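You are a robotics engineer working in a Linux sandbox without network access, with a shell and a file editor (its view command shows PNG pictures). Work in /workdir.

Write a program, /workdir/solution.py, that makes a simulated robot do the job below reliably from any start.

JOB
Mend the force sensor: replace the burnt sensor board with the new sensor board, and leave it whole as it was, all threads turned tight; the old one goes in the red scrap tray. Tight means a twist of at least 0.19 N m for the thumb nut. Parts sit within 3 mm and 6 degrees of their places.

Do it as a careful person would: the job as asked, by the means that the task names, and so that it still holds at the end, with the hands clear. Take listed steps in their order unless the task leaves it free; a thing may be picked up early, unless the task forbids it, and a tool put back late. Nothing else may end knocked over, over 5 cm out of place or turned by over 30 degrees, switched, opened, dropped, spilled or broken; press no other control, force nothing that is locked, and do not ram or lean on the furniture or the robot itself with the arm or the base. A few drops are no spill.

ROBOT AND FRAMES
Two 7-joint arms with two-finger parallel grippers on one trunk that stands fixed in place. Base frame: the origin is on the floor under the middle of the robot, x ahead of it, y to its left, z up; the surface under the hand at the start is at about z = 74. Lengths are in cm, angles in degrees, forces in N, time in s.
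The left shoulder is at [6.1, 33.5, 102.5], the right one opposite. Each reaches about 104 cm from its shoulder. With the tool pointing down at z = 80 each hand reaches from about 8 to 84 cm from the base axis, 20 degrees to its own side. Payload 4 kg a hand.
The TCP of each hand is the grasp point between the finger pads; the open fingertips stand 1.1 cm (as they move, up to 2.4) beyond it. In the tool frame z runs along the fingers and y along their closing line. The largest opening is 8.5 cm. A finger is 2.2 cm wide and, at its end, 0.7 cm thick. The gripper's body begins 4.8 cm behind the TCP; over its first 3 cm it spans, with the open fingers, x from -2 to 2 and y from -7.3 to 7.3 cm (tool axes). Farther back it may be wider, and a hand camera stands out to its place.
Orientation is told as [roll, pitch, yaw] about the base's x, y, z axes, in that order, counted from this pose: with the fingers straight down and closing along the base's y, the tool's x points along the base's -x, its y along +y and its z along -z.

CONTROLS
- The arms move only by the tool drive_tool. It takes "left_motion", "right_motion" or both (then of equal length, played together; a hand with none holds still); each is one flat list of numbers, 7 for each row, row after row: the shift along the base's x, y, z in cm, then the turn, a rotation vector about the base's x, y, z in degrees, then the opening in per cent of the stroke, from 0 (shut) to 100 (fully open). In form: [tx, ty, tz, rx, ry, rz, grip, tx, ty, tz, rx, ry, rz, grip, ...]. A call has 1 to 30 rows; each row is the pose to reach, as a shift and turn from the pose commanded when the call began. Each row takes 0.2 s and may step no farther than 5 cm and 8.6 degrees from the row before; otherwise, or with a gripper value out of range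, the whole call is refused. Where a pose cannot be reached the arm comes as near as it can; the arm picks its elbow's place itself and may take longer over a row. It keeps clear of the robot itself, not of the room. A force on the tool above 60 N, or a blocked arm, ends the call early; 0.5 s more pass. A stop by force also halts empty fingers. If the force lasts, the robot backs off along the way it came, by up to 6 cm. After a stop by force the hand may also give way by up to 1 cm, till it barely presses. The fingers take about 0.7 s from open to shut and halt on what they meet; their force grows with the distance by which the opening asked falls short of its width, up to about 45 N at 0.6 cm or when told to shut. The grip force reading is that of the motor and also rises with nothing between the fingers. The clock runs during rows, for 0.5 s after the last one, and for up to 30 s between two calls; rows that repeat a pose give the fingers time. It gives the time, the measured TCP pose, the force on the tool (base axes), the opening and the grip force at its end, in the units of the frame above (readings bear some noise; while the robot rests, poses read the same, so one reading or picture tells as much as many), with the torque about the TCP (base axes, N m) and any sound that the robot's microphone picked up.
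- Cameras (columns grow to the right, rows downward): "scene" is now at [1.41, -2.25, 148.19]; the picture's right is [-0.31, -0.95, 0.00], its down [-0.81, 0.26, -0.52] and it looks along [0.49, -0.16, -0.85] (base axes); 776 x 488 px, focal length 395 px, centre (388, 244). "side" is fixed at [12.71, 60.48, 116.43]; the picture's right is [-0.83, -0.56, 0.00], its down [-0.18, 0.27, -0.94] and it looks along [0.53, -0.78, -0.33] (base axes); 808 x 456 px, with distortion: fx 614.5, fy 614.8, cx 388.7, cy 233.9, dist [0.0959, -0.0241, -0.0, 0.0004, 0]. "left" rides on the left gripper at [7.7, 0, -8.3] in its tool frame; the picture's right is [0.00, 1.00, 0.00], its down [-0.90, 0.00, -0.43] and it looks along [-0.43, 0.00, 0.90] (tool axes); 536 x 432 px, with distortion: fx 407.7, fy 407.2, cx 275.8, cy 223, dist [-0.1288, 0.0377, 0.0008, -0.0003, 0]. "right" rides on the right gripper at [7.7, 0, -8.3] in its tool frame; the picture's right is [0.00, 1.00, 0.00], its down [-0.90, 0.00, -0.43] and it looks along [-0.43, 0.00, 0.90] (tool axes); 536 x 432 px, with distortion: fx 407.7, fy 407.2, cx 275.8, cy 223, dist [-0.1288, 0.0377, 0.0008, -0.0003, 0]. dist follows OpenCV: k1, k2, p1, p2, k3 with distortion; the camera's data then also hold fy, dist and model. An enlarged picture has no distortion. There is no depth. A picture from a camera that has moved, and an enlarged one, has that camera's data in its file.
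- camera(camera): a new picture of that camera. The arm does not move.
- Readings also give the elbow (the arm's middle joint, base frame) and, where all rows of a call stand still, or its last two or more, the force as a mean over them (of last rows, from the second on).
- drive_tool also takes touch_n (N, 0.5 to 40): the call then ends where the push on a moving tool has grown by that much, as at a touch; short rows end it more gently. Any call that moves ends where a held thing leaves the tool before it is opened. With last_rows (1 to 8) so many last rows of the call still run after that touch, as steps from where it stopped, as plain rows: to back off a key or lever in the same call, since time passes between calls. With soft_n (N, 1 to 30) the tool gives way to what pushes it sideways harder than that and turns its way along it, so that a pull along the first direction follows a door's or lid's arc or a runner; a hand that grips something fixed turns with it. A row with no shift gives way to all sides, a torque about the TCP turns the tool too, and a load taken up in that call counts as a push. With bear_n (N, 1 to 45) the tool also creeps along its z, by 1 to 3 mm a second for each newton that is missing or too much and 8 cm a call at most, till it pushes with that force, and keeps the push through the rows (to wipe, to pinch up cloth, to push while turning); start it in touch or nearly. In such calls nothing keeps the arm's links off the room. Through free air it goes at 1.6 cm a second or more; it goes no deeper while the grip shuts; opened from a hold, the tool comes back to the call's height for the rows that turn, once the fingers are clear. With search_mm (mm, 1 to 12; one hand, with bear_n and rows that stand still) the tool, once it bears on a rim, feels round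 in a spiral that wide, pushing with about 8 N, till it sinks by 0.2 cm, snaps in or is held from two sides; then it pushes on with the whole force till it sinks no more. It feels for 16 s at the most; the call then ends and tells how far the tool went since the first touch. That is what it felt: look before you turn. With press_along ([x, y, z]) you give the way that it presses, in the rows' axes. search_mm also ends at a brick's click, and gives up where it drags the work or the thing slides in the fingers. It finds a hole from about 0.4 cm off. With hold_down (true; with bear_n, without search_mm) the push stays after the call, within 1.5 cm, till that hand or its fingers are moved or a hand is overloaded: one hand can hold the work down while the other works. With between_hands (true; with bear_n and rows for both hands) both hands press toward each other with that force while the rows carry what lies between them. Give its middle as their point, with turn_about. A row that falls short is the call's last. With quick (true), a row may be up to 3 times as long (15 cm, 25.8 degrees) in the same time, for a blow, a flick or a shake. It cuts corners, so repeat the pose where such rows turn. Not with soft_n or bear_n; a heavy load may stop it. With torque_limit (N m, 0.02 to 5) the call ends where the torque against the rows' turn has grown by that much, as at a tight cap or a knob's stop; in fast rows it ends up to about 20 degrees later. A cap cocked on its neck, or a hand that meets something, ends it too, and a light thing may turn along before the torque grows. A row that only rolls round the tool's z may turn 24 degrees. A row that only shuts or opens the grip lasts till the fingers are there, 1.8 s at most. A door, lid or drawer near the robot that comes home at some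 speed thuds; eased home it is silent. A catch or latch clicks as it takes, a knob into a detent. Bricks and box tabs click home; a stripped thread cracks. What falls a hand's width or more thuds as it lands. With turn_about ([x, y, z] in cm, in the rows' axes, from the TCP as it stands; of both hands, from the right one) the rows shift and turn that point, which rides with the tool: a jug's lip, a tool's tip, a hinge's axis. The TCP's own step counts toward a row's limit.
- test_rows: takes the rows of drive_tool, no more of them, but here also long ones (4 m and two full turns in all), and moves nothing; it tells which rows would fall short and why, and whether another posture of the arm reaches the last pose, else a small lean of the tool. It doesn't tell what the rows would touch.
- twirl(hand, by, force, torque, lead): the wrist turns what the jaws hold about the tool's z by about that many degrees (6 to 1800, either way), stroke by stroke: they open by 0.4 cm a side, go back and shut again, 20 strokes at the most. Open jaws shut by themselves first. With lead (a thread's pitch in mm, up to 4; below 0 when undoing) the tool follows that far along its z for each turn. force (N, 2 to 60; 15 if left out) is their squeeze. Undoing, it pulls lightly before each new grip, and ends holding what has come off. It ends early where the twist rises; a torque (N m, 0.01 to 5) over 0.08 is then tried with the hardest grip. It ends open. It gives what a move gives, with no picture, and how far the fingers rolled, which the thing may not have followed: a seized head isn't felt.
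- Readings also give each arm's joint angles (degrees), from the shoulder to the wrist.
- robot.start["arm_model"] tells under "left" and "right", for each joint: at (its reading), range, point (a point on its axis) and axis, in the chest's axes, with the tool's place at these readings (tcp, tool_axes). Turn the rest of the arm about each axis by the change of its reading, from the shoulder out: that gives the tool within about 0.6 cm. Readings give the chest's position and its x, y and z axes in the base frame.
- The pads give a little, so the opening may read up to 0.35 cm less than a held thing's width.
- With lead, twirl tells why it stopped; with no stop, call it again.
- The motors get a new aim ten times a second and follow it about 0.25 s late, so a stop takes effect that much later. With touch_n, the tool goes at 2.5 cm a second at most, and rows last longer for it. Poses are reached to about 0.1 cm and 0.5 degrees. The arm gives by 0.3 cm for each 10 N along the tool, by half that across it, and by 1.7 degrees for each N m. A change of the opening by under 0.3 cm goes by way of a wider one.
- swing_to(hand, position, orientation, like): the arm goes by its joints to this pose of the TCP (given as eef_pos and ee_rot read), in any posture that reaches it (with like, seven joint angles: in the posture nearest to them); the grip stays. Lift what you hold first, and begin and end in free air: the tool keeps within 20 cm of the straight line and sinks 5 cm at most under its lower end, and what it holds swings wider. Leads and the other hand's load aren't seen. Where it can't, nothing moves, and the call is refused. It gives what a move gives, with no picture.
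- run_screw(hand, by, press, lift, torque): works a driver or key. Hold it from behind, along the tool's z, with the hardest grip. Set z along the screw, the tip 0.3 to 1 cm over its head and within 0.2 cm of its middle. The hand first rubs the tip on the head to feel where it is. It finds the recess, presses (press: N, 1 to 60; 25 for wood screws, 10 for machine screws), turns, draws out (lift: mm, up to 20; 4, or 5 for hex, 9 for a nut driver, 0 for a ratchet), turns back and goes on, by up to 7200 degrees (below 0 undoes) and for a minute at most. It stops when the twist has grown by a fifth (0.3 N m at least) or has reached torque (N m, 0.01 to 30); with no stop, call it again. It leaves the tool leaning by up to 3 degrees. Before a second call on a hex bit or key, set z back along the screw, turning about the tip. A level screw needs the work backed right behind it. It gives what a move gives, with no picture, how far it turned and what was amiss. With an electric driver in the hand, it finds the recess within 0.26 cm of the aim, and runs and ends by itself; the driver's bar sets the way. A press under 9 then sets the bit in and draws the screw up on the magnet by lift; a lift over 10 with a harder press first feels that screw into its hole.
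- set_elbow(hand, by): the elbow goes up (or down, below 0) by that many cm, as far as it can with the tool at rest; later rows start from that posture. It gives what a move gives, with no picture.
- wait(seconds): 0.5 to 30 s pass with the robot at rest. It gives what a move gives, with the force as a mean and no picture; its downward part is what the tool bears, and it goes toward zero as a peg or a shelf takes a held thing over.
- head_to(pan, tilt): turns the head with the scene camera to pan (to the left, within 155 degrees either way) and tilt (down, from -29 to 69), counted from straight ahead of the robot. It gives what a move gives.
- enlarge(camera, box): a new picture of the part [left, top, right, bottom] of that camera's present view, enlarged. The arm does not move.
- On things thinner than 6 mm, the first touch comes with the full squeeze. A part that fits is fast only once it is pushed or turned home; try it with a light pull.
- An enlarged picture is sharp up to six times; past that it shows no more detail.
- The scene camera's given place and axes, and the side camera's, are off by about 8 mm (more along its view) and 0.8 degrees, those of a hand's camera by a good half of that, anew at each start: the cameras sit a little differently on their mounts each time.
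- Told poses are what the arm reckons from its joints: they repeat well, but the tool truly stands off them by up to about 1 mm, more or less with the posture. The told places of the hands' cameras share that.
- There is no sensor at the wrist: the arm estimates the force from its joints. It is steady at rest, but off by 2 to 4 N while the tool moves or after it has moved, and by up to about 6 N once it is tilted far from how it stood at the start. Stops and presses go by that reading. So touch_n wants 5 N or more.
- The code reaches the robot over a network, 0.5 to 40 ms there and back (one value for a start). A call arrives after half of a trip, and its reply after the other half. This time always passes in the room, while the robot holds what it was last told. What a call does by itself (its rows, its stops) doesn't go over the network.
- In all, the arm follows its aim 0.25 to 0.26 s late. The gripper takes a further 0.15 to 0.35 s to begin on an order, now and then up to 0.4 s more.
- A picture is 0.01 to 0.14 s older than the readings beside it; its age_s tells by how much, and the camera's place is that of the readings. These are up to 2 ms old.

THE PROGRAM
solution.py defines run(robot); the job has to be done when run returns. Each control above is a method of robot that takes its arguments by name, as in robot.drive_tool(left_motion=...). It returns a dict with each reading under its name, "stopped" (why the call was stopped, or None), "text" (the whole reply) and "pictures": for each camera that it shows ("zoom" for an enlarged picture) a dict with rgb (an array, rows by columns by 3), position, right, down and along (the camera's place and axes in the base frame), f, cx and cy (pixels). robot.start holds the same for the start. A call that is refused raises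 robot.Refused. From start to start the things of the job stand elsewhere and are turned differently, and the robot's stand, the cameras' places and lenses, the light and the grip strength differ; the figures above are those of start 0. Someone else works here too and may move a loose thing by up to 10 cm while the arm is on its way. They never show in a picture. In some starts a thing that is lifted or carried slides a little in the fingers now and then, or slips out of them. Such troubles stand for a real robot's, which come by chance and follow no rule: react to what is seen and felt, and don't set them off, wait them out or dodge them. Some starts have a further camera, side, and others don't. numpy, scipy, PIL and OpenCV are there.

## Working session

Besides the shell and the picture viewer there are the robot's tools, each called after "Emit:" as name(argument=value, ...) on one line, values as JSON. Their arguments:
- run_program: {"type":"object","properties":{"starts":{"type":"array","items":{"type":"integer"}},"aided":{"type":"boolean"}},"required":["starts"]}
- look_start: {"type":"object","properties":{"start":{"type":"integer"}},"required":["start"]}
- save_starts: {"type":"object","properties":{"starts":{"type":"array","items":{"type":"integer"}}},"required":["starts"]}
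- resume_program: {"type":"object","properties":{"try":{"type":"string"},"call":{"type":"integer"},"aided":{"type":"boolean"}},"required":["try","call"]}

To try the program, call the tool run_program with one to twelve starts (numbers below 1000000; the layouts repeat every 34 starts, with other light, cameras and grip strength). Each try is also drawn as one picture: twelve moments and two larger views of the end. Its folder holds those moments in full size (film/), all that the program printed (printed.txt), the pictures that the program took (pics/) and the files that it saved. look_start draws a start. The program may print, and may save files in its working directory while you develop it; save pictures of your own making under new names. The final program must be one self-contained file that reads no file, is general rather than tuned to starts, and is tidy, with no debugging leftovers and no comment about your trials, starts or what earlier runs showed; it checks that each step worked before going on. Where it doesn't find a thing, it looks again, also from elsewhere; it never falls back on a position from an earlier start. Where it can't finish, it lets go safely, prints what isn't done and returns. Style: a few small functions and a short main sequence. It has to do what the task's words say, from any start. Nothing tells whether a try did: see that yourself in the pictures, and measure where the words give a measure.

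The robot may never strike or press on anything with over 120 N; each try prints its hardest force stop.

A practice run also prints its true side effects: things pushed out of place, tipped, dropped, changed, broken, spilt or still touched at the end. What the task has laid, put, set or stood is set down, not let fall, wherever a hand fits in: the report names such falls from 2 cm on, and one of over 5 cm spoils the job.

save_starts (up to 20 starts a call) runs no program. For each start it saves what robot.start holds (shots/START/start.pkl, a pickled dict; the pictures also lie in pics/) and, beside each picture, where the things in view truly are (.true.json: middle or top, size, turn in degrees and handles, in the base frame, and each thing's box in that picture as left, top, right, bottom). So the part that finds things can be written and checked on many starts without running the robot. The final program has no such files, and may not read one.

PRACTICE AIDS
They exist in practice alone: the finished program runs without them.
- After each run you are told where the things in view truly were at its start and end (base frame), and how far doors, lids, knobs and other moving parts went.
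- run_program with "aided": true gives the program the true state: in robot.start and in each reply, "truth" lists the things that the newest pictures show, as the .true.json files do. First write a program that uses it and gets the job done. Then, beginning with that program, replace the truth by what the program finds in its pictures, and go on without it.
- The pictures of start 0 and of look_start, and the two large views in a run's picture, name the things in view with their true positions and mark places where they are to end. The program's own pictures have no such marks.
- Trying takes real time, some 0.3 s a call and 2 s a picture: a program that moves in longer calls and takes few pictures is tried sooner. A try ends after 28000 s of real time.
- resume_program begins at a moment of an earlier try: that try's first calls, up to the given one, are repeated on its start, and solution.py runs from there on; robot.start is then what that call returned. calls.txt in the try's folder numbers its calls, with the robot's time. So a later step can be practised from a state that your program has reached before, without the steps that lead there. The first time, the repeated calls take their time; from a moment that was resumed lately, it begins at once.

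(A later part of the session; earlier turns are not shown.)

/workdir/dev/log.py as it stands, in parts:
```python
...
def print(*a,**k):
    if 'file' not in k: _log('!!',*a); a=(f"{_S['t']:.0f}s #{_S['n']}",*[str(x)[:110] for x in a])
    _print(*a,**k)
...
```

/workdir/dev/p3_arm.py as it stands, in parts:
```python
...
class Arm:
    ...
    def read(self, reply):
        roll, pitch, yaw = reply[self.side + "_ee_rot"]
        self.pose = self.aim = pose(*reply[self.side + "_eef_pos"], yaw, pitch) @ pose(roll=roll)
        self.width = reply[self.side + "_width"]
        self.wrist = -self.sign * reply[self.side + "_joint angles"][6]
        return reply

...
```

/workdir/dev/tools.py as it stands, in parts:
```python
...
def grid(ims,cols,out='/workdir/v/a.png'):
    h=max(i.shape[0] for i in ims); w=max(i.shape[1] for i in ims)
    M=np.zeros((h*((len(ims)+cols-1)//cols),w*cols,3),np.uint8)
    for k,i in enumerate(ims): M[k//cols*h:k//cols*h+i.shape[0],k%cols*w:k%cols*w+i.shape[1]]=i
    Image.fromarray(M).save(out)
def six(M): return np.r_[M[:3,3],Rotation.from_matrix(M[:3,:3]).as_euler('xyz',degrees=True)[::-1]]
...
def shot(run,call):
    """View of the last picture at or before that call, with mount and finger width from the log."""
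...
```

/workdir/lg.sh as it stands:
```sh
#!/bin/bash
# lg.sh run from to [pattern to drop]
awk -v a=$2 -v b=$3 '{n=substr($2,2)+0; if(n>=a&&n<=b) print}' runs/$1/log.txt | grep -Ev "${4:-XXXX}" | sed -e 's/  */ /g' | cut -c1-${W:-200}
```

```bash
cd /workdir && for s in 3 6 9 10 15 17 8 11 16; do echo S$s; grep -A60 '>> pick  new' runs/018_start$s/log.txt | grep -E 'fit|drive . 1 ' | sed 's/  */ /g' | cut -c1-130 | head -5; done; grep -E 'new sensor|burnt' runs/018_start8/log.txt | tail -22 | sed 's/  */ /g' | cut -c1-200
```

```text
S3
 456.5 #232 fit [] [s,s] [ 51.3 -23.6 74.01 100. 0. 0. ] -> [[ 51.24 -23.65 74.01 100.42 0. 0. ],0.99] 
 458.1 #234 fit [] [s,s] [ 51.3 -23.6 74.01 100. 0. 0. ] -> [[ 51.21 -23.62 74.01 100.48 0. 0. ],0.94] 
 459.3 #235 drive l 1 [51.09, -23.53, 78.0] [0.1, -0.1, 100.8] w 7.03 0.2 F [0.7, -2.6, 1.5] j [6, 17, 29]
 463.1 #237 drive l 1 [51.21, -23.73, 76.08] [0.0, -0.1, 100.3] w 5.81 39.6 F [0.7, -1.8, 0.4] j [6, 17, 29]
 468.0 #240 fit [] [s,s] [54.7 5.12 83.96 89.5 -0.2 -0.1 ] -> [[54.72 4.96 84.04 89.37 0.19 -0.15],0.95] 
S6
 470.8 #237 drive l 1 [36.06, 45.94, 102.03] [0.0, -0.3, 89.6] w 6.61 0.2 F [0.4, 0.9, -0.1] j [-16, 106, 112]
 474.4 #239 fit [] [s,s] [ 62.4 -17.6 73.98 0. 0. 0. ] -> [[ 62.3 -17.73 73.98 -1.82 0. 0. ],0.94] 
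 476.8 #241 fit [] [s,s] [ 62.4 -17.9 73.98 0. 0. 0. ] -> [[ 62.2 -17.81 73.98 -1.82 0. 0. ],0.93] 
 477.9 #242 drive r 1 [62.21, -17.8, 78.2] [-0.1, 0.1, 178.3] w 7.03 0.0 F [0.9, -0.3, -2.1] j [14, 76, -7]
 481.5 #244 drive r 1 [62.19, -17.7, 76.19] [0.0, 0.1, 178.3] w 5.81 39.0 F [1.7, -0.6, -2.3] j [14, 76, -7]
S9
 450.7 #237 drive l 1 [36.02, 45.99, 101.94] [0.1, -0.1, 90.0] w 6.63 0.0 F [-0.8, -1.1, 1.4] j [-21, 106, 111]
 453.8 #239 fit [] [s,s] [ 54.6 -21.5 73.98 140. 0. 0. ] -> [[ 54.45 -21.6 73.98 136.46 0. 0. ],0.97] 
 456.1 #241 fit [] [s,s] [ 54.6 -21.5 73.98 140. 0. 0. ] -> [[ 54.51 -21.6 73.98 136.48 0. 0. ],0.96] 
 457.3 #242 drive r 1 [54.58, -21.63, 78.13] [0.3, 0.0, -43.4] w 7.03 0.1 F [1.0, -0.1, 1.7] j [-51, 94, 83]
 460.8 #244 drive r 1 [54.54, -21.57, 76.16] [-0.2, 0.0, -43.4] w 5.81 34.8 F [0.1, 0.2, 0.6] j [-49, 94, 82]
S10
 492.0 #243 drive l 1 [36.03, 45.93, 102.07] [-0.2, -0.1, 90.1] w 6.59 0.1 F [-0.1, -0.1, -1.5] j [-8, 107, 113]
 494.9 #245 fit [] [s,s] [ 60.6 -12.8 74. 130. 0. 0. ] -> [[ 60.6 -12.75 74. 132.4 0. 0. ],0.96] 
 496.6 #247 fit [] [s,s] [ 60.6 -12.8 74. 130. 0. 0. ] -> [[ 60.59 -12.74 74. 132.44 0. 0. ],0.95] 
 497.7 #248 drive r 1 [60.59, -12.71, 78.24] [0.2, 0.1, -47.8] w 6.98 0.0 F [-2.6, 1.3, 1.2] j [-44, 74, 84]
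 501.2 #250 drive r 1 [60.58, -12.71, 76.2] [0.2, 0.1, -47.7] w 5.81 45.8 F [-1.7, -0.2, 0.4] j [-43, 75, 83]
S15
 458.6 #241 drive l 1 [36.01, 46.02, 101.96] [0.2, 0.0, 90.1] w 6.59 0.0 F [-0.9, -1.0, -0.1] j [-27, 106, 110]
 460.7 #243 fit [] [s,s] [ 49.8 -25.4 73.99 140. 0. 0. ] -> [[ 49.67 -25.33 73.99 140.53 0. 0. ],0.96] 
 462.3 #245 fit [] [s,s] [ 49.8 -25.4 73.99 140. 0. 0. ] -> [[ 49.67 -25.31 73.99 140.69 0. 0. ],0.94] 
 468.8 #247 fit [] [s,s] [ 49.8 -25.4 73.99 140. 0. 0. ] -> [[ 49.62 -25.32 73.99 140.32 0. 0. ],0.95] 
 470.0 #248 drive r 1 [49.6, -25.36, 78.22] [0.2, -0.2, 140.4] w 6.99 0.1 F [1.5, 0.4, 0.5] j [5, 106, -44]
S17
 462.2 #237 drive l 1 [36.03, 46.0, 102.0] [0.1, 0.0, 90.0] w 6.61 0.0 F [0.5, -2.0, 0.8] j [-8, 106, 113]
 465.8 #239 fit [] [s,s] [ 66.9 -29.3 73.97 150. 0. 0. ] -> [[ 66.91 -29.23 73.97 149.08 0. 0. ],0.99] 
 467.4 #241 fit [] [s,s] [ 68.4 -29.6 73.97 150. 0. 0. ] -> [[ 68.25 -29.6 73.97 149.05 0. 0. ],0.78] 
 468.5 #242 drive r 1 [68.21, -29.63, 79.16] [-0.1, -0.1, 148.9] w 7.04 0.0 F [-1.5, 0.7, 1.8] j [1, 64, -33]
 468.5 #243 fit [] [s,s] [ 75.9 -31.4 73.97 150. 0. 0. ] -> [[ 76.04 -31.51 73.97 150.04 0. 0. ],0.76] 
S8
 460.0 #230 drive l 1 [36.09, 45.97, 102.03] [0.1, 0.1, 90.0] w 6.63 0.1 F [-0.1, -0.9, -0.2] j [13, 107, 115]
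 463.8 #232 fit [] [s,s] [ 72.9 -18.8 74.04 110. 0. 0. ] -> [[ 73.03 -19.2 74.04 108.98 0. 0. ],0.43] 
 481.1 #238 fit [] [s,s] [ 72.6 -18.8 74.04 110. 0. 0. ] -> [[ 72.69 -19.15 74.04 108.39 0. 0. ],0.34] 
 497.1 #248 fit [] [s,s,s,s] [64.31 -0. 74.04 90.6 0. 0. ] -> [[64.29 0.01 74.04 90.78 0. 0. ],0.97] 
 497.1 #248 fit [] [s,s] [64.29 0.01 77.04 90.78 0. 0. ] -> [[64.33 -0.27 77.04 90.51 0. 0. ],0.63] 
S11
 465.7 #229 fit [] [s,s] [ 66.9 -14.9 73.95 150. 0. 0. ] -> [[ 66.98 -15.05 73.95 147.57 0. 0. ],1.00] 
 467.3 #231 fit [] [s,s] [ 66.9 -15.2 73.95 150. 0. 0. ] -> [[ 66.89 -15.13 73.95 147.4 0. 0. ],0.92] 
 468.6 #232 drive l 1 [66.01, -14.54, 78.38] [0.2, 16.1, 147.7] w 7.04 0.1 F [-0.3, 0.9, 0.3] j [7, 44, -4]
 472.9 #234 drive l 1 [66.5, -14.85, 76.42] [0.2, 16.0, 147.3] w 5.8 41.1 F [-1.2, 1.3, 0.8] j [7, 42, -4]
 484.2 #240 drive l 1 [38.48, 0.34, 76.46] [0.2, 16.1, 89.3] w 6.6 0.0 F [0.5, 2.5, 0.0] j [-19, 114, 56]
S16
 496.5 #253 drive l 1 [36.02, 45.94, 101.99] [0.0, 0.1, 89.9] w 6.6 0.0 F [0.3, 0.5, -0.3] j [17, 107, 116]
 500.0 #255 fit [] [s,s] [ 75. -12.5 74.02 10. 0. 0. ] -> [[ 74.96 -12.44 74.02 12.74 0. 0. ],0.46] 
 516.3 #261 fit [] [s,s] [ 75. -12.5 74.02 10. 0. 0. ] -> [[ 75.01 -12.56 74.02 12.88 0. 0. ],0.49] 
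 532.6 #271 fit [] [s,s,s,s] [64.6 -0.02 74.02 89.82 0. 0. ] -> [[64.61 0.03 74.02 89.81 0. 0. ],0.90] 
 532.6 #271 fit [] [s,s] [64.61 0.03 77.02 89.81 0. 0. ] -> [[64.64 -0.26 77.02 89.29 0. 0. ],0.51] 
1039.1 #549 sensor_shows [new sensor board] -> False 
1039.1 #549 >> fetch new sensor board
1039.1 #549 >> set_right new sensor board
1039.1 #549 >> find_fallen new sensor board
1053.2 #557 >> put_on new sensor board
1056.1 #559 sensor_shows [new sensor board] -> False 
1056.1 #559 >> fetch new sensor board
1056.1 #559 >> set_right new sensor board
1056.1 #559 >> find_fallen new sensor board
1068.9 #567 make_out [,,,] new sensor board -> [[ 37.55 -31.54 73.87 -75.43 -0. -2.21],0] [([37.7, -31.5, 74.5], -76.0, 0)]
1068.9 #567 >> pick new sensor board
1071.6 #569 recognise new sensor board -> [ 37.93 -31.32 74.04 104.76 0. 0. ] [([37.7, -31.5, 74.5], -76.0, 0)]
1073.2 #571 recognise new sensor board -> None [([37.7, -31.5, 74.5], -76.0, 0)]
1076.0 #573 recognise new sensor board -> [ 37.61 -31.4 74.04 104.58 0. 0. ] [([37.7, -31.5, 74.5], -76.0, 0)]
1076.0 #573 >> take new sensor board [ 37.61 -31.4 74.04 104.58 0. 0. ] G(0.0 [ 37.61 -31.4 76.21 104.58 0. 0. ] 7.0)
1098.0 #586 sensor_shows [new sensor board] -> True 
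1122.4 #603 sensor_shows [new sensor board,spacer frame] -> True 
1145.9 #620 sensor_shows [new sensor board,spacer frame,measuring cross] -> True 
1168.2 #637 sensor_shows [new sensor board,spacer frame,measuring cross,dust seal] -> True 
1189.1 #654 sensor_shows [new sensor board,spacer frame,measuring cross,dust seal] -> True 
1349.6 #716 sensor_shows [new sensor board,spacer frame,measuring cross,dust seal] -> True 
1505.5 #778 sensor_shows [new sensor board,spacer frame,measuring cross,dust seal] -> True 
```

```bash
cd /workdir && ./lg.sh 018_start8 229 259 'fit|cand|recog' | cut -c1-150; cat > t.py <<'E'
exec(open('/workdir/dev/tools.py').read())
for c in (227,232,253,255,257,259):
    v=shot('018_start8',c); print(v.file,six(v.hand),v.focal,v.centre,v.dist)
E
python3 t.py; cat runs/018_start8/pics/$(ls runs/018_start8/pics | grep left.json | sed -n 20p)
```

```text
 458.9 #229 camera {'camera': 'scene'}
 460.0 #230 drive l 1 [36.09, 45.97, 102.03] [0.1, 0.1, 90.0] w 6.63 0.1 F [-0.1, -0.9, -0.2] j [13, 107, 115]
 463.8 #231 drive r 12 [72.86, -18.94, 88.39] [0.0, 0.1, -70.0] w 8.53 0.0 F [-0.4, -0.1, -2.0] j [-20, 33, 92]
 463.8 #232 camera {'camera': 'right'}
 468.2 #233 drive r 12 [36.01, -45.97, 102.03] [0.0, 0.0, -90.2] w 8.53 0.0 F [0.9, -0.8, -0.8] j [-17, 106, 111]
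 472.6 #234 drive l 15 [67.32, -0.02, 88.56] [-0.1, -0.2, 90.7] w 8.53 0.0 F [-0.3, -0.7, -0.7] j [4, 26, 62]
 472.6 #235 camera {'camera': 'left'}
 477.4 #236 drive l 15 [36.09, 45.97, 101.84] [0.0, 0.2, 90.2] w 8.53 0.1 F [-0.4, -1.3, 0.3] j [13, 107, 115]
 481.1 #237 drive r 12 [68.35, -18.06, 88.41] [-0.1, -0.1, -89.4] w 8.53 0.0 F [0.2, 0.5, -0.7] j [-18, 51, 70]
 481.1 #238 camera {'camera': 'right'}
 485.2 #239 drive r 12 [36.1, -45.94, 101.94] [-0.1, 0.0, -90.1] w 8.53 0.0 F [0.0, -0.1, -1.9] j [-18, 106, 111]
 488.2 #240 drive l 12 [68.35, 17.94, 88.31] [0.2, 0.1, 90.2] w 8.53 0.1 F [-0.3, -0.5, 0.5] j [5, 52, 79]
 488.2 #241 camera {'camera': 'left'}
 490.2 #242 drive l 5 [50.21, 12.04, 88.36] [-0.2, -0.2, 90.5] w 8.53 0.0 F [-0.3, -1.1, 0.9] j [6, 92, 67]
 490.2 #243 camera {'camera': 'left'}
 492.7 #244 drive l 7 [50.28, -13.55, 88.27] [-0.1, -0.3, 90.5] w 8.53 0.0 F [-0.3, -0.8, -0.3] j [6, 51, 46]
 492.7 #245 camera {'camera': 'left'}
 492.7 #245 !! Setback: the new sensor board is nowhere to be seen
 492.7 #245 >> recover 
 494.6 #246 wait {'seconds': 1}
 494.6 #246 >> put_on new sensor board
 497.1 #247 drive l 6 [64.19, 0.92, 88.47] [-0.1, 0.1, 90.5] w 8.53 0.0 F [0.0, -1.1, 0.1] j [5, 43, 63]
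 497.1 #248 camera {'camera': 'left'}
 497.1 #248 colour_share s [64.31 -0. 77.04 90.6 0. 0. ] -> 0.00 
 497.1 #248 sensor_shows [new sensor board] -> False 
 497.1 #248 >> fetch new sensor board
 497.1 #248 >> set_right new sensor board
 497.1 #248 >> find_fallen new sensor board
 501.3 #249 drive l 14 [36.11, 46.1, 101.85] [0.2, -0.2, 90.4] w 8.53 0.1 F [-1.0, -1.5, 0.0] j [17, 107, 115]
 501.3 #250 camera {'camera': 'scene'}
 502.5 #251 drive l 1 [36.0, 46.01, 102.08] [0.2, -0.2, 89.9] w 8.53 0.0 F [-1.5, -1.9, 0.2] j [17, 107, 115]
 507.2 #252 drive r 21 [72.66, -17.86, 91.3] [0.3, 0.3, 100.6] w 8.53 0.1 F [-0.5, 0.2, -2.0] j [18, 29, -88]
 507.2 #253 camera {'camera': 'right'}
 509.8 #254 drive r 10 [73.86, -18.73, 95.37] [0.0, 1.5, -179.1] w 8.53 0.0 F [-1.0, 0.7, -1.2] j [8, 19, -10]
 509.8 #255 camera {'camera': 'right'}
 512.9 #256 drive r 12 [76.43, -19.74, 91.37] [3.0, 0.7, -89.1] w 8.53 0.2 F [1.2, 1.3, -1.9] j [0, 16, 80]
 512.9 #257 camera {'camera': 'right'}
 514.1 #258 drive r 2 [69.33, -19.88, 91.33] [0.4, 0.1, -89.1] w 8.53 0.0 F [1.4, 0.3, -0.5] j [-1, 48, 79]
 514.1 #259 camera {'camera': 'right'}
 514.1 #259 make_out [,,,] new sensor board -> [[ 72.99 -19.09 73.73 -73.67 8.22 25.96],2] [([72.8, -18.8, 74.5], -71.0, 0)]
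 514.1 #259 >> drag_clear new sensor board
/workdir/runs/018_start8/pics/262_left.png [75.737 29.922 88.393 90.437  0.057 -0.105] [407.7 407.2] [275.8 223. ] [-0.129  0.038  0.001 -0.     0.   ]
/workdir/runs/018_start8/pics/267_right.png [ 72.961 -19.363  87.75  -70.118   0.149  -0.078] [407.7 407.2] [275.8 223. ] [-0.129  0.038  0.001 -0.     0.   ]
/workdir/runs/018_start8/pics/289_right.png [ 72.589 -17.577  90.653 100.499   0.275   0.275] [407.7 407.2] [275.8 223. ] [-0.129  0.038  0.001 -0.     0.   ]
/workdir/runs/018_start8/pics/291_right.png [  73.512  -18.832   94.713 -179.24     1.485   -0.051] [407.7 407.2] [275.8 223. ] [-0.129  0.038  0.001 -0.     0.   ]
/workdir/runs/018_start8/pics/293_right.png [ 76.473 -20.172  90.699 -89.241   0.687   2.935] [407.7 407.2] [275.8 223. ] [-0.129  0.038  0.001 -0.     0.   ]
/workdir/runs/018_start8/pics/295_right.png [ 69.32  -20.323  90.687 -89.212   0.168   0.37 ] [407.7 407.2] [275.8 223. ] [-0.129  0.038  0.001 -0.     0.   ]
{"position": [68.28, 10.28, 96.67], "right": [-1.0, -0.0021, 0.0039], "down": [-0.0003, 0.9031, 0.4294], "along": [-0.0044, 0.4294, -0.9031], "f": 407.7, "cx": 275.8, "cy": 223.0, "fy": 407.2, "dist": [-0.1288, 0.0377, 0.0008, -0.0003, 0], "model": "radial", "age_s": 0.099}
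```

```bash
cd /workdir && ./lg.sh 018_start11 240 252 | cut -c1-170; ./lg.sh 018_start11 253 470 'drive|camera| fit|cand|colour|find_fallen' | cut -c1-170
```

```text
 484.2 #240 drive l 1 [38.48, 0.34, 76.46] [0.2, 16.1, 89.3] w 6.6 0.0 F [0.5, 2.5, 0.0] j [-19, 114, 56]
 484.9 #241 drive l 1 [38.37, 0.29, 79.97] [0.1, 16.1, 89.3] w 6.6 0.0 F [-0.3, 2.5, 0.1] j [-20, 113, 55]
 484.9 #241 >> pick new sensor board
 486.6 #242 drive l 5 [38.41, -0.2, 88.32] [-0.4, -0.1, 89.5] w 8.52 0.0 F [-0.2, 1.6, 0.1] j [-12, 97, 37]
 486.6 #243 camera {'camera': 'left'}
 486.6 #243 candidates [s] 73.95 -> [[38.4 -0.2 73.95 90. 0. 0. ]] 
 486.6 #243 fit [] [s,s] [38.4 -0.2 73.95 90. 0. 0. ] -> [[38.42 -0.28 73.95 88.86 0. 0. ],0.94] 
 486.6 #243 colour_share s [38.42 -0.28 73.95 88.86 0. 0. ] -> 1.00 
 486.6 #243 recognise new sensor board -> [38.42 -0.28 73.95 88.86 0. 0. ] [([38.5, -0.2, 74.5], -90.0, 0)]
 488.4 #244 drive l 3 [38.41, -0.29, 79.07] [-0.1, -0.3, 88.9] w 7.0 0.0 F [-0.2, 1.2, -0.3] j [-10, 101, 35]
 488.4 #245 camera {'camera': 'left'}
 488.4 #245 candidates [s] 73.95 -> [[38.4 -0.2 73.95 90. 0. 0. ]] 
 488.4 #245 fit [] [s,s] [38.4 -0.2 73.95 90. 0. 0. ] -> [[38.42 -0.2 73.95 88.85 0. 0. ],0.88] 
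 488.4 #245 colour_share s [38.42 -0.2 73.95 88.85 0. 0. ] -> 1.00 
 488.4 #245 recognise new sensor board -> [38.42 -0.2 73.95 88.85 0. 0. ] [([38.5, -0.2, 74.5], -90.0, 0)]
 488.4 #245 >> take new sensor board [38.42 -0.2 73.95 88.85 0. 0. ] G(0.1 [38.42 -0.2 76.12 88.85 0. 0. ] 7.0)
 489.7 #246 drive l 1 [38.33, -0.19, 78.1] [-0.1, -0.3, 88.9] w 7.0 0.1 F [-0.2, 1.1, 0.8] j [-10, 102, 35]
 491.6 #247 drive l 7 {'touch_n': 8} [38.4, -0.19, 76.15] [-0.1, 0.1, 88.9] w 7.0 0.0 F [0.2, 1.7, 0.1] j [-10, 103, 35]
 493.3 #248 drive l 1 [38.4, -0.19, 76.16] [-0.1, 0.1, 88.9] w 5.8 41.6 F [0.3, 1.6, 0.0] j [-10, 103, 35]
 495.0 #249 drive l 6 {'touch_n': 20} [38.41, -0.17, 79.15] [-0.1, 0.2, 89.0] w 5.8 40.7 F [1.2, -0.1, -1.5] j [-11, 102, 36]
 495.0 #249 >> line_up [64.3 -0.06 83.35 89.41 0. 0. ]
 497.6 #250 drive l 11 [60.93, -0.16, 88.48] [0.3, 0.2, 89.3] w 0.32 1.6 F [-0.7, 0.3, 0.9] j [-11, 51, 55] stopped in row 11 (left hand): the held thing left the tool; t
 497.6 #250 !! Setback: the new sensor board slipped out of the fingers
 497.6 #250 >> recover 
 499.1 #251 wait {'seconds': 1}
 499.1 #251 >> put_on new sensor board
 500.0 #252 drive l 1 [64.32, 0.99, 88.25] [-0.1, -0.3, 89.7] w 0.0 33.3 F [-0.4, 0.9, -0.6] j [-10, 42, 58]
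 500.0 #253 sensor_shows [new sensor board] -> False 
 500.0 #253 >> fetch new sensor board
 500.0 #253 >> set_right new sensor board
 511.5 #261 make_out [,,,] new sensor board -> [[ 59.27 0.9 75.49 -90.81 0.53 34.67],0] [([59.1, 0.9, 76.1], -90.0, 35)]
 511.5 #261 >> drag_clear new sensor board
 537.7 #274 make_out [,,,] new sensor board -> [[ 58.82 0.91 75.43 -90.69 0.03 31.33],0] [([58.7, 0.9, 76.0], -90.0, 32)]
 537.7 #274 >> drag_clear new sensor board
 563.3 #287 make_out [,,,] new sensor board -> [[ 58.83 0.82 75.39 88.9 -0.92 -31.76],0] [([58.7, 0.9, 76.0], -90.0, 32)]
 563.3 #287 >> drag_clear new sensor board
 588.8 #300 make_out [,,,] new sensor board -> [[ 58.84 0.79 75.39 88.95 -0.95 -31.47],0] [([58.7, 0.9, 76.0], -91.0, 32)]
 588.8 #300 >> drag_clear new sensor board
 614.0 #313 make_out [,,,] new sensor board -> [[ 58.81 0.82 75.4 -91.4 0.86 31.69],0] [([58.7, 0.9, 76.0], -90.0, 32)]
 614.0 #313 >> drag_clear new sensor board
 639.4 #326 make_out [,,,] new sensor board -> [[ 58.76 0.83 75.41 -90.88 0.52 31.8 ],0] [([58.6, 0.9, 75.9], -90.0, 32)]
 639.4 #326 >> drag_clear new sensor board
 664.6 #339 make_out [,,,] new sensor board -> [[ 58.75 0.79 75.38 -90.45 0.84 30.71],0] [([58.6, 0.8, 75.9], -90.0, 31)]
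 664.6 #339 >> drag_clear new sensor board
 689.5 #352 make_out [,,,] new sensor board -> [[ 58.34 0.71 74.67 89.73 -0.26 -15.11],0] [([58.3, 0.8, 75.2], -90.0, 15)]
 689.5 #352 >> drag_clear new sensor board
 705.6 #357 !! Setback: the new sensor board does not come to lie right
 705.6 #357 >> recover 
 707.2 #358 wait {'seconds': 1}
 707.2 #358 >> put_on new sensor board
 710.4 #360 sensor_shows [new sensor board] -> False 
 710.4 #360 >> fetch new sensor board
 710.4 #360 >> set_right new sensor board
 722.6 #368 make_out [,,,] new sensor board -> [[ 54.93 0.78 73.84 -89.97 -0.05 0.64],0] [([55.0, 0.8, 74.5], -90.0, 0)]
 722.6 #368 >> pick new sensor board
 725.0 #370 recognise new sensor board -> [54.93 0.79 73.95 90.3 0. 0. ] [([55.0, 0.8, 74.5], -90.0, 0)]
 727.3 #372 recognise new sensor board -> [54.9 0.78 73.95 89.91 0. 0. ] [([55.0, 0.8, 74.5], -90.0, 0)]
 727.3 #372 >> take new sensor board [54.9 0.78 73.95 89.91 0. 0. ] G(0.1 [54.9 0.78 76.12 89.91 0. 0. ] 7.0)
 730.7 #374 >> drag_clear new sensor board
 745.8 #379 >> pick new sensor board
 749.0 #381 recognise new sensor board -> [51.34 0.64 73.95 91.19 0. 0. ] [([51.6, 0.7, 74.5], -88.0, 0)]
 750.6 #383 recognise new sensor board -> [51.4 0.79 73.95 91.17 0. 0. ] [([51.6, 0.7, 74.5], -88.0, 0)]
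 750.6 #383 >> take new sensor board [51.4 0.79 73.95 91.17 0. 0. ] G(6.1 [51.51 0.79 76.27 91.17 0. 3. ] 7.0)
 755.4 #386 !! Setback: stopped in row 1 (left hand): the held thing left the tool; the commanded pose is now the measured one
 755.4 #386 >> recover 
 756.9 #387 wait {'seconds': 1}
 757.9 #388 !! Setback: stopped in row 3 (left hand): the held thing left the tool; the commanded pose is now the measured one
 757.9 #388 >> recover 
 759.5 #389 wait {'seconds': 1}
 761.0 #390 >> put_on new sensor board
 762.5 #392 sensor_shows [new sensor board] -> False 
 762.5 #392 >> fetch new sensor board
 762.5 #392 >> set_right new sensor board
 774.3 #400 make_out [,,,] new sensor board -> [[ 48.81 0.71 73.84 -90.34 0.71 -0.17],2] [([49.0, 0.7, 74.5], -90.0, 0)]
 774.3 #400 >> take new sensor board [ 48.81 0.71 73.84 -90.34 0.71 -0.17] G(40.1 [48.81 0.68 76.01 89.66 -0.71 0.17] 7.0)
 774.3 #400 >> drag_clear new sensor board
 800.7 #414 make_out [,,,] new sensor board -> [[45.81 -1.32 73.89 90.24 1.05 -0.92],0] [([45.9, -1.3, 74.5], -90.0, 0)]
 800.7 #414 >> pick new sensor board
 803.2 #416 recognise new sensor board -> [45.8 -1.3 73.95 90.04 0. 0. ] [([45.9, -1.3, 74.5], -90.0, 0)]
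 804.9 #418 recognise new sensor board -> [45.79 -1.32 73.95 90.05 0. 0. ] [([45.9, -1.3, 74.5], -90.0, 0)]
 804.9 #418 >> take new sensor board [45.79 -1.32 73.95 90.05 0. 0. ] G(0.1 [45.79 -1.32 76.12 90.05 0. 0. ] 7.0)
 808.3 #420 >> drag_clear new sensor board
 822.3 #426 >> pick new sensor board
 823.9 #428 recognise new sensor board -> [43.99 -4.48 73.95 91.02 0. 0. ] [([44.1, -4.4, 74.5], -89.0, 0)]
 825.5 #430 recognise new sensor board -> [44.07 -4.44 73.95 90.6 0. 0. ] [([44.1, -4.4, 74.5], -89.0, 0)]
 825.5 #430 >> take new sensor board [44.07 -4.44 73.95 90.6 0. 0. ] G(2.5 [44.07 -4.17 76.26 90.6 8. -0. ] 7.0)
 832.2 #434 >> park 
 832.2 #435 >> set_down [53.1 29.5 73.95 89.47 0. 0. ]
 841.7 #440 >> pick new sensor board
 842.9 #442 recognise new sensor board -> [53.12 29.45 73.95 89.42 0. 0. ] [([53.2, 29.5, 74.5], -90.0, 0)]
 844.5 #444 recognise new sensor board -> [53.04 29.45 73.95 89.19 0. 0. ] [([53.2, 29.5, 74.5], -90.0, 0)]
 844.5 #444 >> take new sensor board [53.04 29.45 73.95 89.19 0. 0. ] G(0.2 [53.04 29.45 76.12 89.19 0. 0. ] 7.0)
 851.2 #448 >> line_up [64.29 -0.1 83.35 89.47 0. 0. ]
 854.3 #450 measure_load left -> True [ 0.06 0.06 -2.16 -0.25 0.27 -0.02] world [64.26 -0.07 83.85 89.25 0.27 -0.02] [([64.4, -0.1, 84.4], -90.0, 0)]
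 865.3 #457 sensor_shows [new sensor board] -> True 
 865.3 #457 >> put_on spacer frame
 865.3 #457 >> fetch spacer frame
 865.3 #457 >> pick spacer frame
 868.1 #459 recognise spacer frame -> [47.34 16.55 73.95 89.3 0. 0. ] [([47.4, 16.6, 74.5], -90.0, 0)]
 870.2 #461 recognise spacer frame -> [47.34 16.61 73.95 89.18 0. 0. ] [([47.4, 16.6, 74.5], -90.0, 0)]
 870.2 #461 >> take spacer frame [47.34 16.61 73.95 89.18 0. 0. ] G(0.2 [47.34 16.61 76.23 89.18 0. 0. ] 6.4)
 877.0 #465 >> line_up [64.28 -0.04 83.35 89.47 0. 0. ]
 880.3 #467 measure_load left -> True [ 0.03 0.04 -2.28 -0.01 0.21 0.01] world [64.24 0.11 83.84 89.68 0.01 -0.19] [([64.3, 0.1, 84.4], -90.0, 0)]
```

```bash
cd /workdir && ./lg.sh 018_start11 262 266 'camera| fit|cand|colour|find_fallen' | cut -c1-150;  ./lg.sh 018_start11 275 279 'camera| fit|cand|colour|find_fallen' | cut -c1-150; ./lg.sh 018_start11 373 390 'camera| fit|cand|colour|find_fallen|recog' | cut -c1-170;  ./lg.sh 018_start11 419 420 'camera| fit|cand|colour|find_fallen|recog' | cut -c1-170; ./lg.sh 018_start11 400 400; cat > t.py <<'E'
exec(open('/workdir/dev/tools.py').read())
grid([shot('018_start11',c).raw for c in (261,257,372,383,400,418)],3)
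E
python3 t.py
```

```text
 516.9 #262 drive l 13 [58.2, 0.95, 88.27] [0.1, 12.0, 179.6] w 4.05 0.1 F [-0.1, 0.9, 0.2] j [10, 77, -33]
 521.6 #263 drive l 24 {'touch_n': 6} [58.21, 0.85, 79.07] [-0.1, 11.9, 179.5] w 4.05 0.5 F [-1.2, 0.9, 0.7] j [9, 81, -34] TOUCH
 523.1 #264 drive l 17 {'touch_n': 6} [58.25, 0.85, 79.1] [0.0, 11.9, 179.5] w 4.05 0.1 F [-0.6, 1.2, 0.1] j [9, 81, -34] TOUCH
 526.4 #265 drive l 14 {'bear_n': 5} [54.72, 0.89, 77.07] [0.0, 11.9, 179.5] w 4.05 0.1 F [-0.4, 2.0, 0.1] j [10, 88, -36]
 527.5 #266 drive l 3 [54.63, 0.93, 88.28] [0.1, 12.0, 179.5] w 4.05 0.0 F [-0.4, 0.6, -0.5] j [10, 84, -35]
 543.3 #275 drive l 13 [57.84, 1.01, 88.19] [0.3, 12.2, 179.6] w 4.05 0.1 F [0.2, 0.4, 0.2] j [12, 78, -31]
 548.2 #276 drive l 24 {'touch_n': 6} [57.77, 0.92, 78.87] [0.2, 12.1, 179.6] w 4.08 0.3 F [-1.3, 1.0, 0.2] j [12, 83, -32] TOUCH
 549.6 #277 drive l 15 {'touch_n': 6} [57.82, 0.95, 78.9] [0.2, 12.2, 179.6] w 4.08 0.6 F [-0.6, 1.5, 0.6] j [12, 83, -32] TOUCH
 552.9 #278 drive l 14 {'bear_n': 5} [54.21, 1.01, 76.68] [0.1, 12.1, 179.5] w 4.05 0.0 F [0.6, 0.0, 0.0] j [12, 90, -34]
 554.1 #279 drive l 3 [54.21, 0.95, 88.38] [0.2, 12.2, 179.5] w 4.05 0.2 F [-0.4, 0.3, 0.1] j [13, 85, -34]
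 728.4 #373 drive l 1 [54.91, 0.8, 78.17] [0.0, 0.0, 89.8] w 7.0 0.0 F [-0.4, 1.4, -0.3] j [2, 74, 59]
 730.7 #374 drive l 7 {'touch_n': 8} [54.88, 0.79, 76.56] [0.1, 0.0, 89.8] w 7.04 0.3 F [-1.5, 0.3, 1.9] j [2, 75, 59] TOUCH
 730.7 #374 >> drag_clear new sensor board
 734.4 #375 drive l 16 [54.45, 0.81, 88.23] [-0.1, 11.8, 179.7] w 4.05 0.1 F [0.8, 0.8, 0.4] j [28, 84, -24]
 739.8 #376 drive l 24 {'touch_n': 6} [54.46, 0.76, 77.35] [-0.1, 11.8, 179.5] w 4.0 0.0 F [-0.6, 1.3, 1.9] j [25, 89, -21] TOUCH
 741.3 #377 drive l 5 {'touch_n': 6} [54.48, 0.77, 77.35] [0.0, 11.8, 179.8] w 4.05 0.9 F [-1.0, 1.0, 1.9] j [25, 89, -21] TOUCH
 744.7 #378 drive l 14 {'bear_n': 5} [50.77, 0.72, 77.36] [0.0, 12.8, 179.7] w 4.05 0.6 F [1.8, 1.5, 5.9] j [25, 96, -23]
 745.8 #379 drive l 3 [50.43, 0.81, 87.87] [0.1, 12.3, 179.8] w 4.05 0.0 F [-0.3, 1.9, -0.8] j [30, 92, -26]
 745.8 #379 >> pick new sensor board
 749.0 #380 drive l 13 [51.08, 1.07, 88.27] [-0.2, 0.0, 89.7] w 8.52 0.1 F [0.1, 1.0, 0.0] j [1, 78, 56]
 750.6 #382 drive l 3 [51.52, 0.62, 79.31] [2.6, -0.2, 91.0] w 7.04 0.1 F [0.7, 0.5, 1.0] j [1, 78, 56]
 750.6 #383 >> take new sensor board [51.4 0.79 73.95 91.17 0. 0. ] G(6.1 [51.51 0.79 76.27 91.17 0. 3. ] 7.0)
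 751.8 #384 drive l 1 [51.62, 0.81, 78.26] [3.1, -0.1, 91.0] w 7.04 0.0 F [-0.5, 1.5, 0.2] j [1, 78, 57]
 753.7 #385 drive l 7 {'touch_n': 8} [51.55, 0.81, 76.36] [3.1, -0.1, 91.0] w 7.04 0.2 F [0.6, 1.3, 1.0] j [1, 78, 57]
 755.4 #386 drive l 1 [51.56, 0.72, 77.12] [3.5, 0.0, 91.1] w 3.52 7.0 F [-0.6, 2.5, 8.1] j [0, 78, 57] stopped in row 1 (left hand): the held thing left the tool; the co
 755.4 #386 !! Setback: stopped in row 1 (left hand): the held thing left the tool; the commanded pose is now the measured one
 755.4 #386 >> recover 
 756.9 #387 wait {'seconds': 1}
 757.9 #388 drive l 6 [51.77, 0.7, 78.97] [3.0, 0.2, 91.1] w 0.0 33.7 F [0.2, 1.0, 1.5] j [0, 77, 56] stopped in row 3 (left hand): the held thing left the tool; the comm
 757.9 #388 !! Setback: stopped in row 3 (left hand): the held thing left the tool; the commanded pose is now the measured one
 757.9 #388 >> recover 
 759.5 #389 wait {'seconds': 1}
 761.0 #390 drive l 5 [51.62, 0.75, 88.25] [3.2, 0.1, 91.1] w 0.0 34.2 F [-0.6, 0.7, -0.4] j [0, 72, 56]
 761.0 #390 >> put_on new sensor board
 806.0 #419 drive l 1 [45.75, -1.34, 78.07] [0.1, 0.0, 90.3] w 7.0 0.1 F [-0.1, 2.1, -0.7] j [1, 89, 50]
 808.3 #420 drive l 7 {'touch_n': 8} [45.85, -1.37, 76.54] [0.2, 0.0, 90.2] w 7.0 0.3 F [1.1, 2.1, 1.2] j [2, 89, 51] TOUCH
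 808.3 #420 >> drag_clear new sensor board
 774.3 #400 camera {'camera': 'left'}
 774.3 #400 fit [,,,] [s] [ 48.87 0.7 73.96 -91.79 2.18 1.74] -> [[ 48.81 0.71 73.84 -90.34 0.71 -0.17],0.94] 
 774.3 #400 fit [,,,] [s] [ 48.81 0.71 73.84 -90.34 0.71 -0.17] -> [[ 48.81 0.71 73.84 -90.34 0.71 -0.17],0.00] 
 774.3 #400 make_out [,,,] new sensor board -> [[ 48.81 0.71 73.84 -90.34 0.71 -0.17],2] [([49.0, 0.7, 74.5], -90.0, 0)]
 774.3 #400 >> take new sensor board [ 48.81 0.71 73.84 -90.34 0.71 -0.17] G(40.1 [48.81 0.68 76.01 89.66 -0.71 0.17] 7.0)
 774.3 #400 >> drag_clear new sensor board
```

View /workdir/v/a.png

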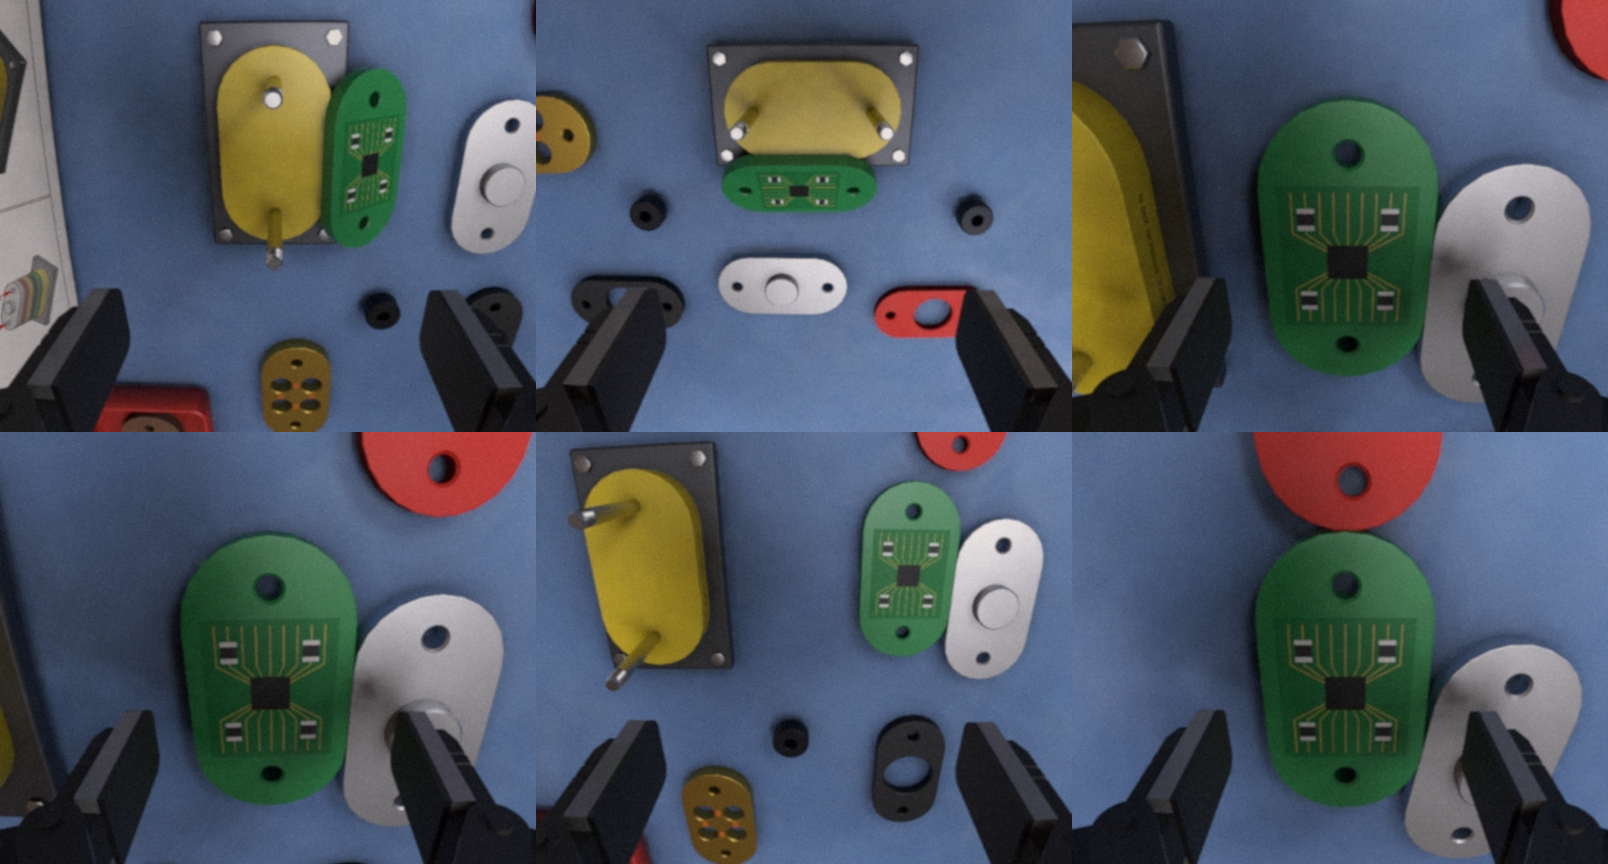

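```bash
cd /workdir && ./lg.sh 018_start12 139 144 | cut -c1-170; ./lg.sh 018_start12 145 712 'drive|camera| fit|cand|colour|find_fallen|wait|recover|take_off' | cut -c1-170 | awk '{k=$3$8$9; if(k!=p||$0!~/None/) print; p=k}' | head -70; ./lg.sh 018_start12 709 709
```

```text
 328.9 #139 drive r 12 [69.5, -8.88, 85.64] [0.2, -0.1, -12.6] w 2.52 36.7 F [0.5, 1.0, 0.4] j [-52, 38, 130]
 330.8 #140 drive r 7 {'touch_n': 7} [69.47, -8.91, 86.58] [0.2, -0.1, -12.8] w 2.52 36.5 F [-0.1, -0.4, -1.0] j [-52, 38, 130]
 330.8 #140 pulls_free right -> True 
 330.8 #140 >> park 
 330.8 #141 camera {'camera': 'scene'}
 330.8 #141 >> set_down [ 56.4 -12.5 73.99 -89.67 0. 0. ]
 333.2 #142 drive r 14 [61.32, -11.23, 88.27] [0.1, -0.2, -61.1] w 0.0 28.6 F [-0.6, -1.7, 0.4] j [-47, 65, 74] stopped in row 9 (right hand): the held thing left the too
 333.2 #142 !! Setback: the second thumb nut slipped out of the fingers
 333.2 #142 >> recover 
 334.7 #143 wait {'seconds': 1}
 334.7 #143 >> take_off second thumb nut
 334.7 #143 >> set_right second thumb nut
 334.7 #143 >> find_fallen second thumb nut
 340.4 #144 drive r 25 [61.13, -10.2, 91.33] [0.0, 0.2, 100.2] w 8.5 0.0 F [1.1, 0.0, -0.7] j [-2, 63, -104]
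 346.9 #151 make_out [,,,] second thumb nut -> None [([54.6, -3.2, 74.9], 21.0, 0), ([34.6, -1.8, 75.2], -51.0, 90)]
 377.4 #169 make_out [,,,] second thumb nut -> [[ 78.96 -24.85 74.55 -157.62 0. 0. ],1] [([54.6, -3.2, 74.9], 21.0, 0), ([34.6, -1.8, 75.2], -51.0, 90)]
 377.4 #169 >> take second thumb nut [ 78.96 -24.85 74.55 -157.62 0. 0. ] G(2.6 [ 78.65 -24.97 77.67 -157.62 8. 0. ] 3.8)
 385.2 #172 >> drag_clear second thumb nut
 413.9 #189 make_out [,,,] second thumb nut -> None [([54.6, -3.2, 74.9], 21.0, 0), ([34.6, -1.8, 75.2], -51.0, 90)]
 475.1 #231 !! Setback: the second thumb nut is nowhere to be seen
 477.9 #232 >> set_right second thumb nut
 490.2 #240 make_out [,,,] second thumb nut -> None [([54.6, -3.2, 74.9], 21.0, 0), ([34.6, -1.8, 75.2], -51.0, 90)]
 557.4 #282 !! Setback: the second thumb nut is nowhere to be seen
 560.2 #283 >> set_right second thumb nut
 572.1 #291 make_out [,,,] second thumb nut -> None [([54.6, -3.2, 74.9], 21.0, 0), ([34.6, -1.8, 75.2], -51.0, 90)]
 634.2 #333 !! Setback: the second thumb nut is nowhere to be seen
 637.1 #334 >> set_right second thumb nut
 649.3 #342 make_out [,,,] second thumb nut -> None [([54.6, -3.2, 74.9], 21.0, 0), ([34.6, -1.8, 75.2], -51.0, 90)]
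 711.7 #384 !! Setback: the second thumb nut is nowhere to be seen
 714.2 #385 >> set_right second thumb nut
 726.0 #393 make_out [,,,] second thumb nut -> None [([54.6, -3.2, 74.9], 21.0, 0), ([34.6, -1.8, 75.2], -51.0, 90)]
 787.2 #435 !! Setback: the second thumb nut is nowhere to be seen
 789.8 #436 >> set_right second thumb nut
 802.2 #444 make_out [,,,] second thumb nut -> None [([54.6, -3.2, 74.9], 21.0, 0), ([34.6, -1.8, 75.2], -51.0, 90)]
 832.8 #462 make_out [,,,] second thumb nut -> [[ 62.45 -23.52 74.56 -170.44 0. 0. ],1] [([54.6, -3.2, 74.9], 21.0, 0), ([34.6, -1.8, 75.2], -51.0, 90)]
 832.8 #462 >> take second thumb nut [ 62.45 -23.52 74.56 -170.44 0. 0. ] G(0.2 [ 62.45 -23.52 77.54 -170.44 0. 0. ] 3.8)
 840.3 #465 >> drag_clear second thumb nut
 862.8 #479 make_out [,,,] second thumb nut -> None [([54.6, -3.2, 74.9], 21.0, 0), ([34.6, -1.8, 75.2], -51.0, 90)]
 940.6 #529 !! Setback: the second thumb nut is nowhere to be seen
 943.6 #530 >> set_right second thumb nut
 954.8 #538 make_out [,,,] second thumb nut -> [[ 59.57 -21.08 74.86 -165.39 0. 0. ],1] [([54.6, -3.2, 74.9], 21.0, 0), ([34.6, -1.8, 75.2], -51.0, 90)]
 954.8 #538 >> take second thumb nut [ 59.57 -21.08 74.86 -165.39 0. 0. ] G(0.2 [ 59.57 -21.08 77.84 -165.39 0. 0. ] 3.8)
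 962.8 #541 >> drag_clear second thumb nut
 985.1 #555 make_out [,,,] second thumb nut -> None [([54.6, -3.2, 74.9], 21.0, 0), ([34.6, -1.8, 75.2], -51.0, 90)]
1045.7 #597 !! Setback: the second thumb nut is nowhere to be seen
1048.2 #598 >> set_right second thumb nut
1059.4 #606 make_out [,,,] second thumb nut -> None [([54.6, -3.2, 74.9], 21.0, 0), ([34.6, -1.8, 75.2], -51.0, 90)]
1074.7 #616 make_out [,,,] second thumb nut -> [[34.5 -1.81 74.32 42.85 0. 0. ],1] [([54.6, -3.2, 74.9], 21.0, 0), ([34.6, -1.8, 75.2], -51.0, 90)]
1074.7 #616 >> take second thumb nut [34.5 -1.81 74.32 42.85 0. 0. ] G(15.1 [ 34.5 -1.81 77.3 -137.15 0. 0. ] 3.8)
1082.8 #620 >> tip_over 
1082.8 #621 >> set_down [ 46.5 12.7 73.99 -90. 0. 0. ]
1107.8 #635 make_out [,,,] second thumb nut -> [[46.49 12.86 73.63 34.97 0. 0. ],2] [([54.6, -3.2, 74.9], 21.0, 0), ([46.5, 12.9, 74.9], -23.0, 180)]
1107.8 #635 >> take second thumb nut [46.49 12.86 73.63 34.97 0. 0. ] G(0.3 [ 46.49 12.86 76.61 -115.03 0. 0. ] 3.8)
1115.0 #639 >> tip_over 
1115.0 #640 >> set_down [ 45.9 0.1 73.99 -90. 0. 0. ]
1158.5 #659 make_out [,,,] second thumb nut -> [[45.59 -0.48 74.3 93.35 0. 0. ],1] [([54.6, -3.2, 74.9], 21.0, 0), ([45.5, -0.4, 75.2], 0.0, 90)]
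1158.5 #659 >> take second thumb nut [45.59 -0.48 74.3 93.35 0. 0. ] G(0.8 [45.59 -0.48 77.28 93.35 0. 0. ] 3.8)
1170.0 #663 >> tip_over 
1170.0 #664 >> set_down [ 42.3 2.5 73.99 -90. 0. 0. ]
1199.5 #680 make_out [,,,] second thumb nut -> [[42.34 2.49 73.63 73.4 0. 0. ],2] [([54.6, -3.2, 74.9], 21.0, 0), ([42.4, 2.5, 74.9], -157.0, 180)]
1199.5 #680 >> take second thumb nut [42.34 2.49 73.63 73.4 0. 0. ] G(0.3 [ 42.34 2.49 76.61 -136.6 0. 0. ] 3.8)
1207.6 #684 >> tip_over 
1207.6 #685 >> set_down [ 42.3 -5. 73.99 -90. 0. 0. ]
1215.2 #687 !! Setback: the second thumb nut slipped out of the fingers
1218.3 #689 >> set_right second thumb nut
1231.9 #697 make_out [,,,] second thumb nut -> None [([54.6, -3.2, 74.9], 21.0, 0), ([43.5, -7.6, 74.9], 5.0, 0)]
1246.7 #707 make_out [,,,] second thumb nut -> [[43.43 -7.64 73.98 63.18 0. 0. ],0] [([54.6, -3.2, 74.9], 21.0, 0), ([43.5, -7.6, 74.9], 5.0, 0)]
1248.6 #709 sensor_shows [burnt sensor board,spacer frame,measuring cross,dust seal] -> False 
1248.6 #709 !! Setback: the tool plate is not the uppermost part
1251.0 #712 sensor_shows [burnt sensor board,spacer frame,measuring cross,dust seal] -> False 
1251.0 #712 !! Setback: the tool plate is not the uppermost part
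1248.6 #709 camera {'camera': 'right'}
1248.6 #709 colour_share s [ 69.45 -5.08 81.09 -89.67 0. 0. ] -> 0.00 
1248.6 #709 fit [] [s,s,s,s] [ 69.45 -5.08 73.99 -89.67 0. 0. ] -> [[ 69.45 -5.08 73.99 -89.67 0. 0. ],0.00] 
1248.6 #709 fit [] [s,s] [ 69.45 -5.08 81.09 -89.67 0. 0. ] -> [[ 69.45 -5.08 81.09 -89.67 0. 0. ],0.00] 
1248.6 #709 sensor_shows [burnt sensor board,spacer frame,measuring cross,dust seal] -> False 
1248.6 #709 !! Setback: the tool plate is not the uppermost part
1248.6 #709 >> recover 
```

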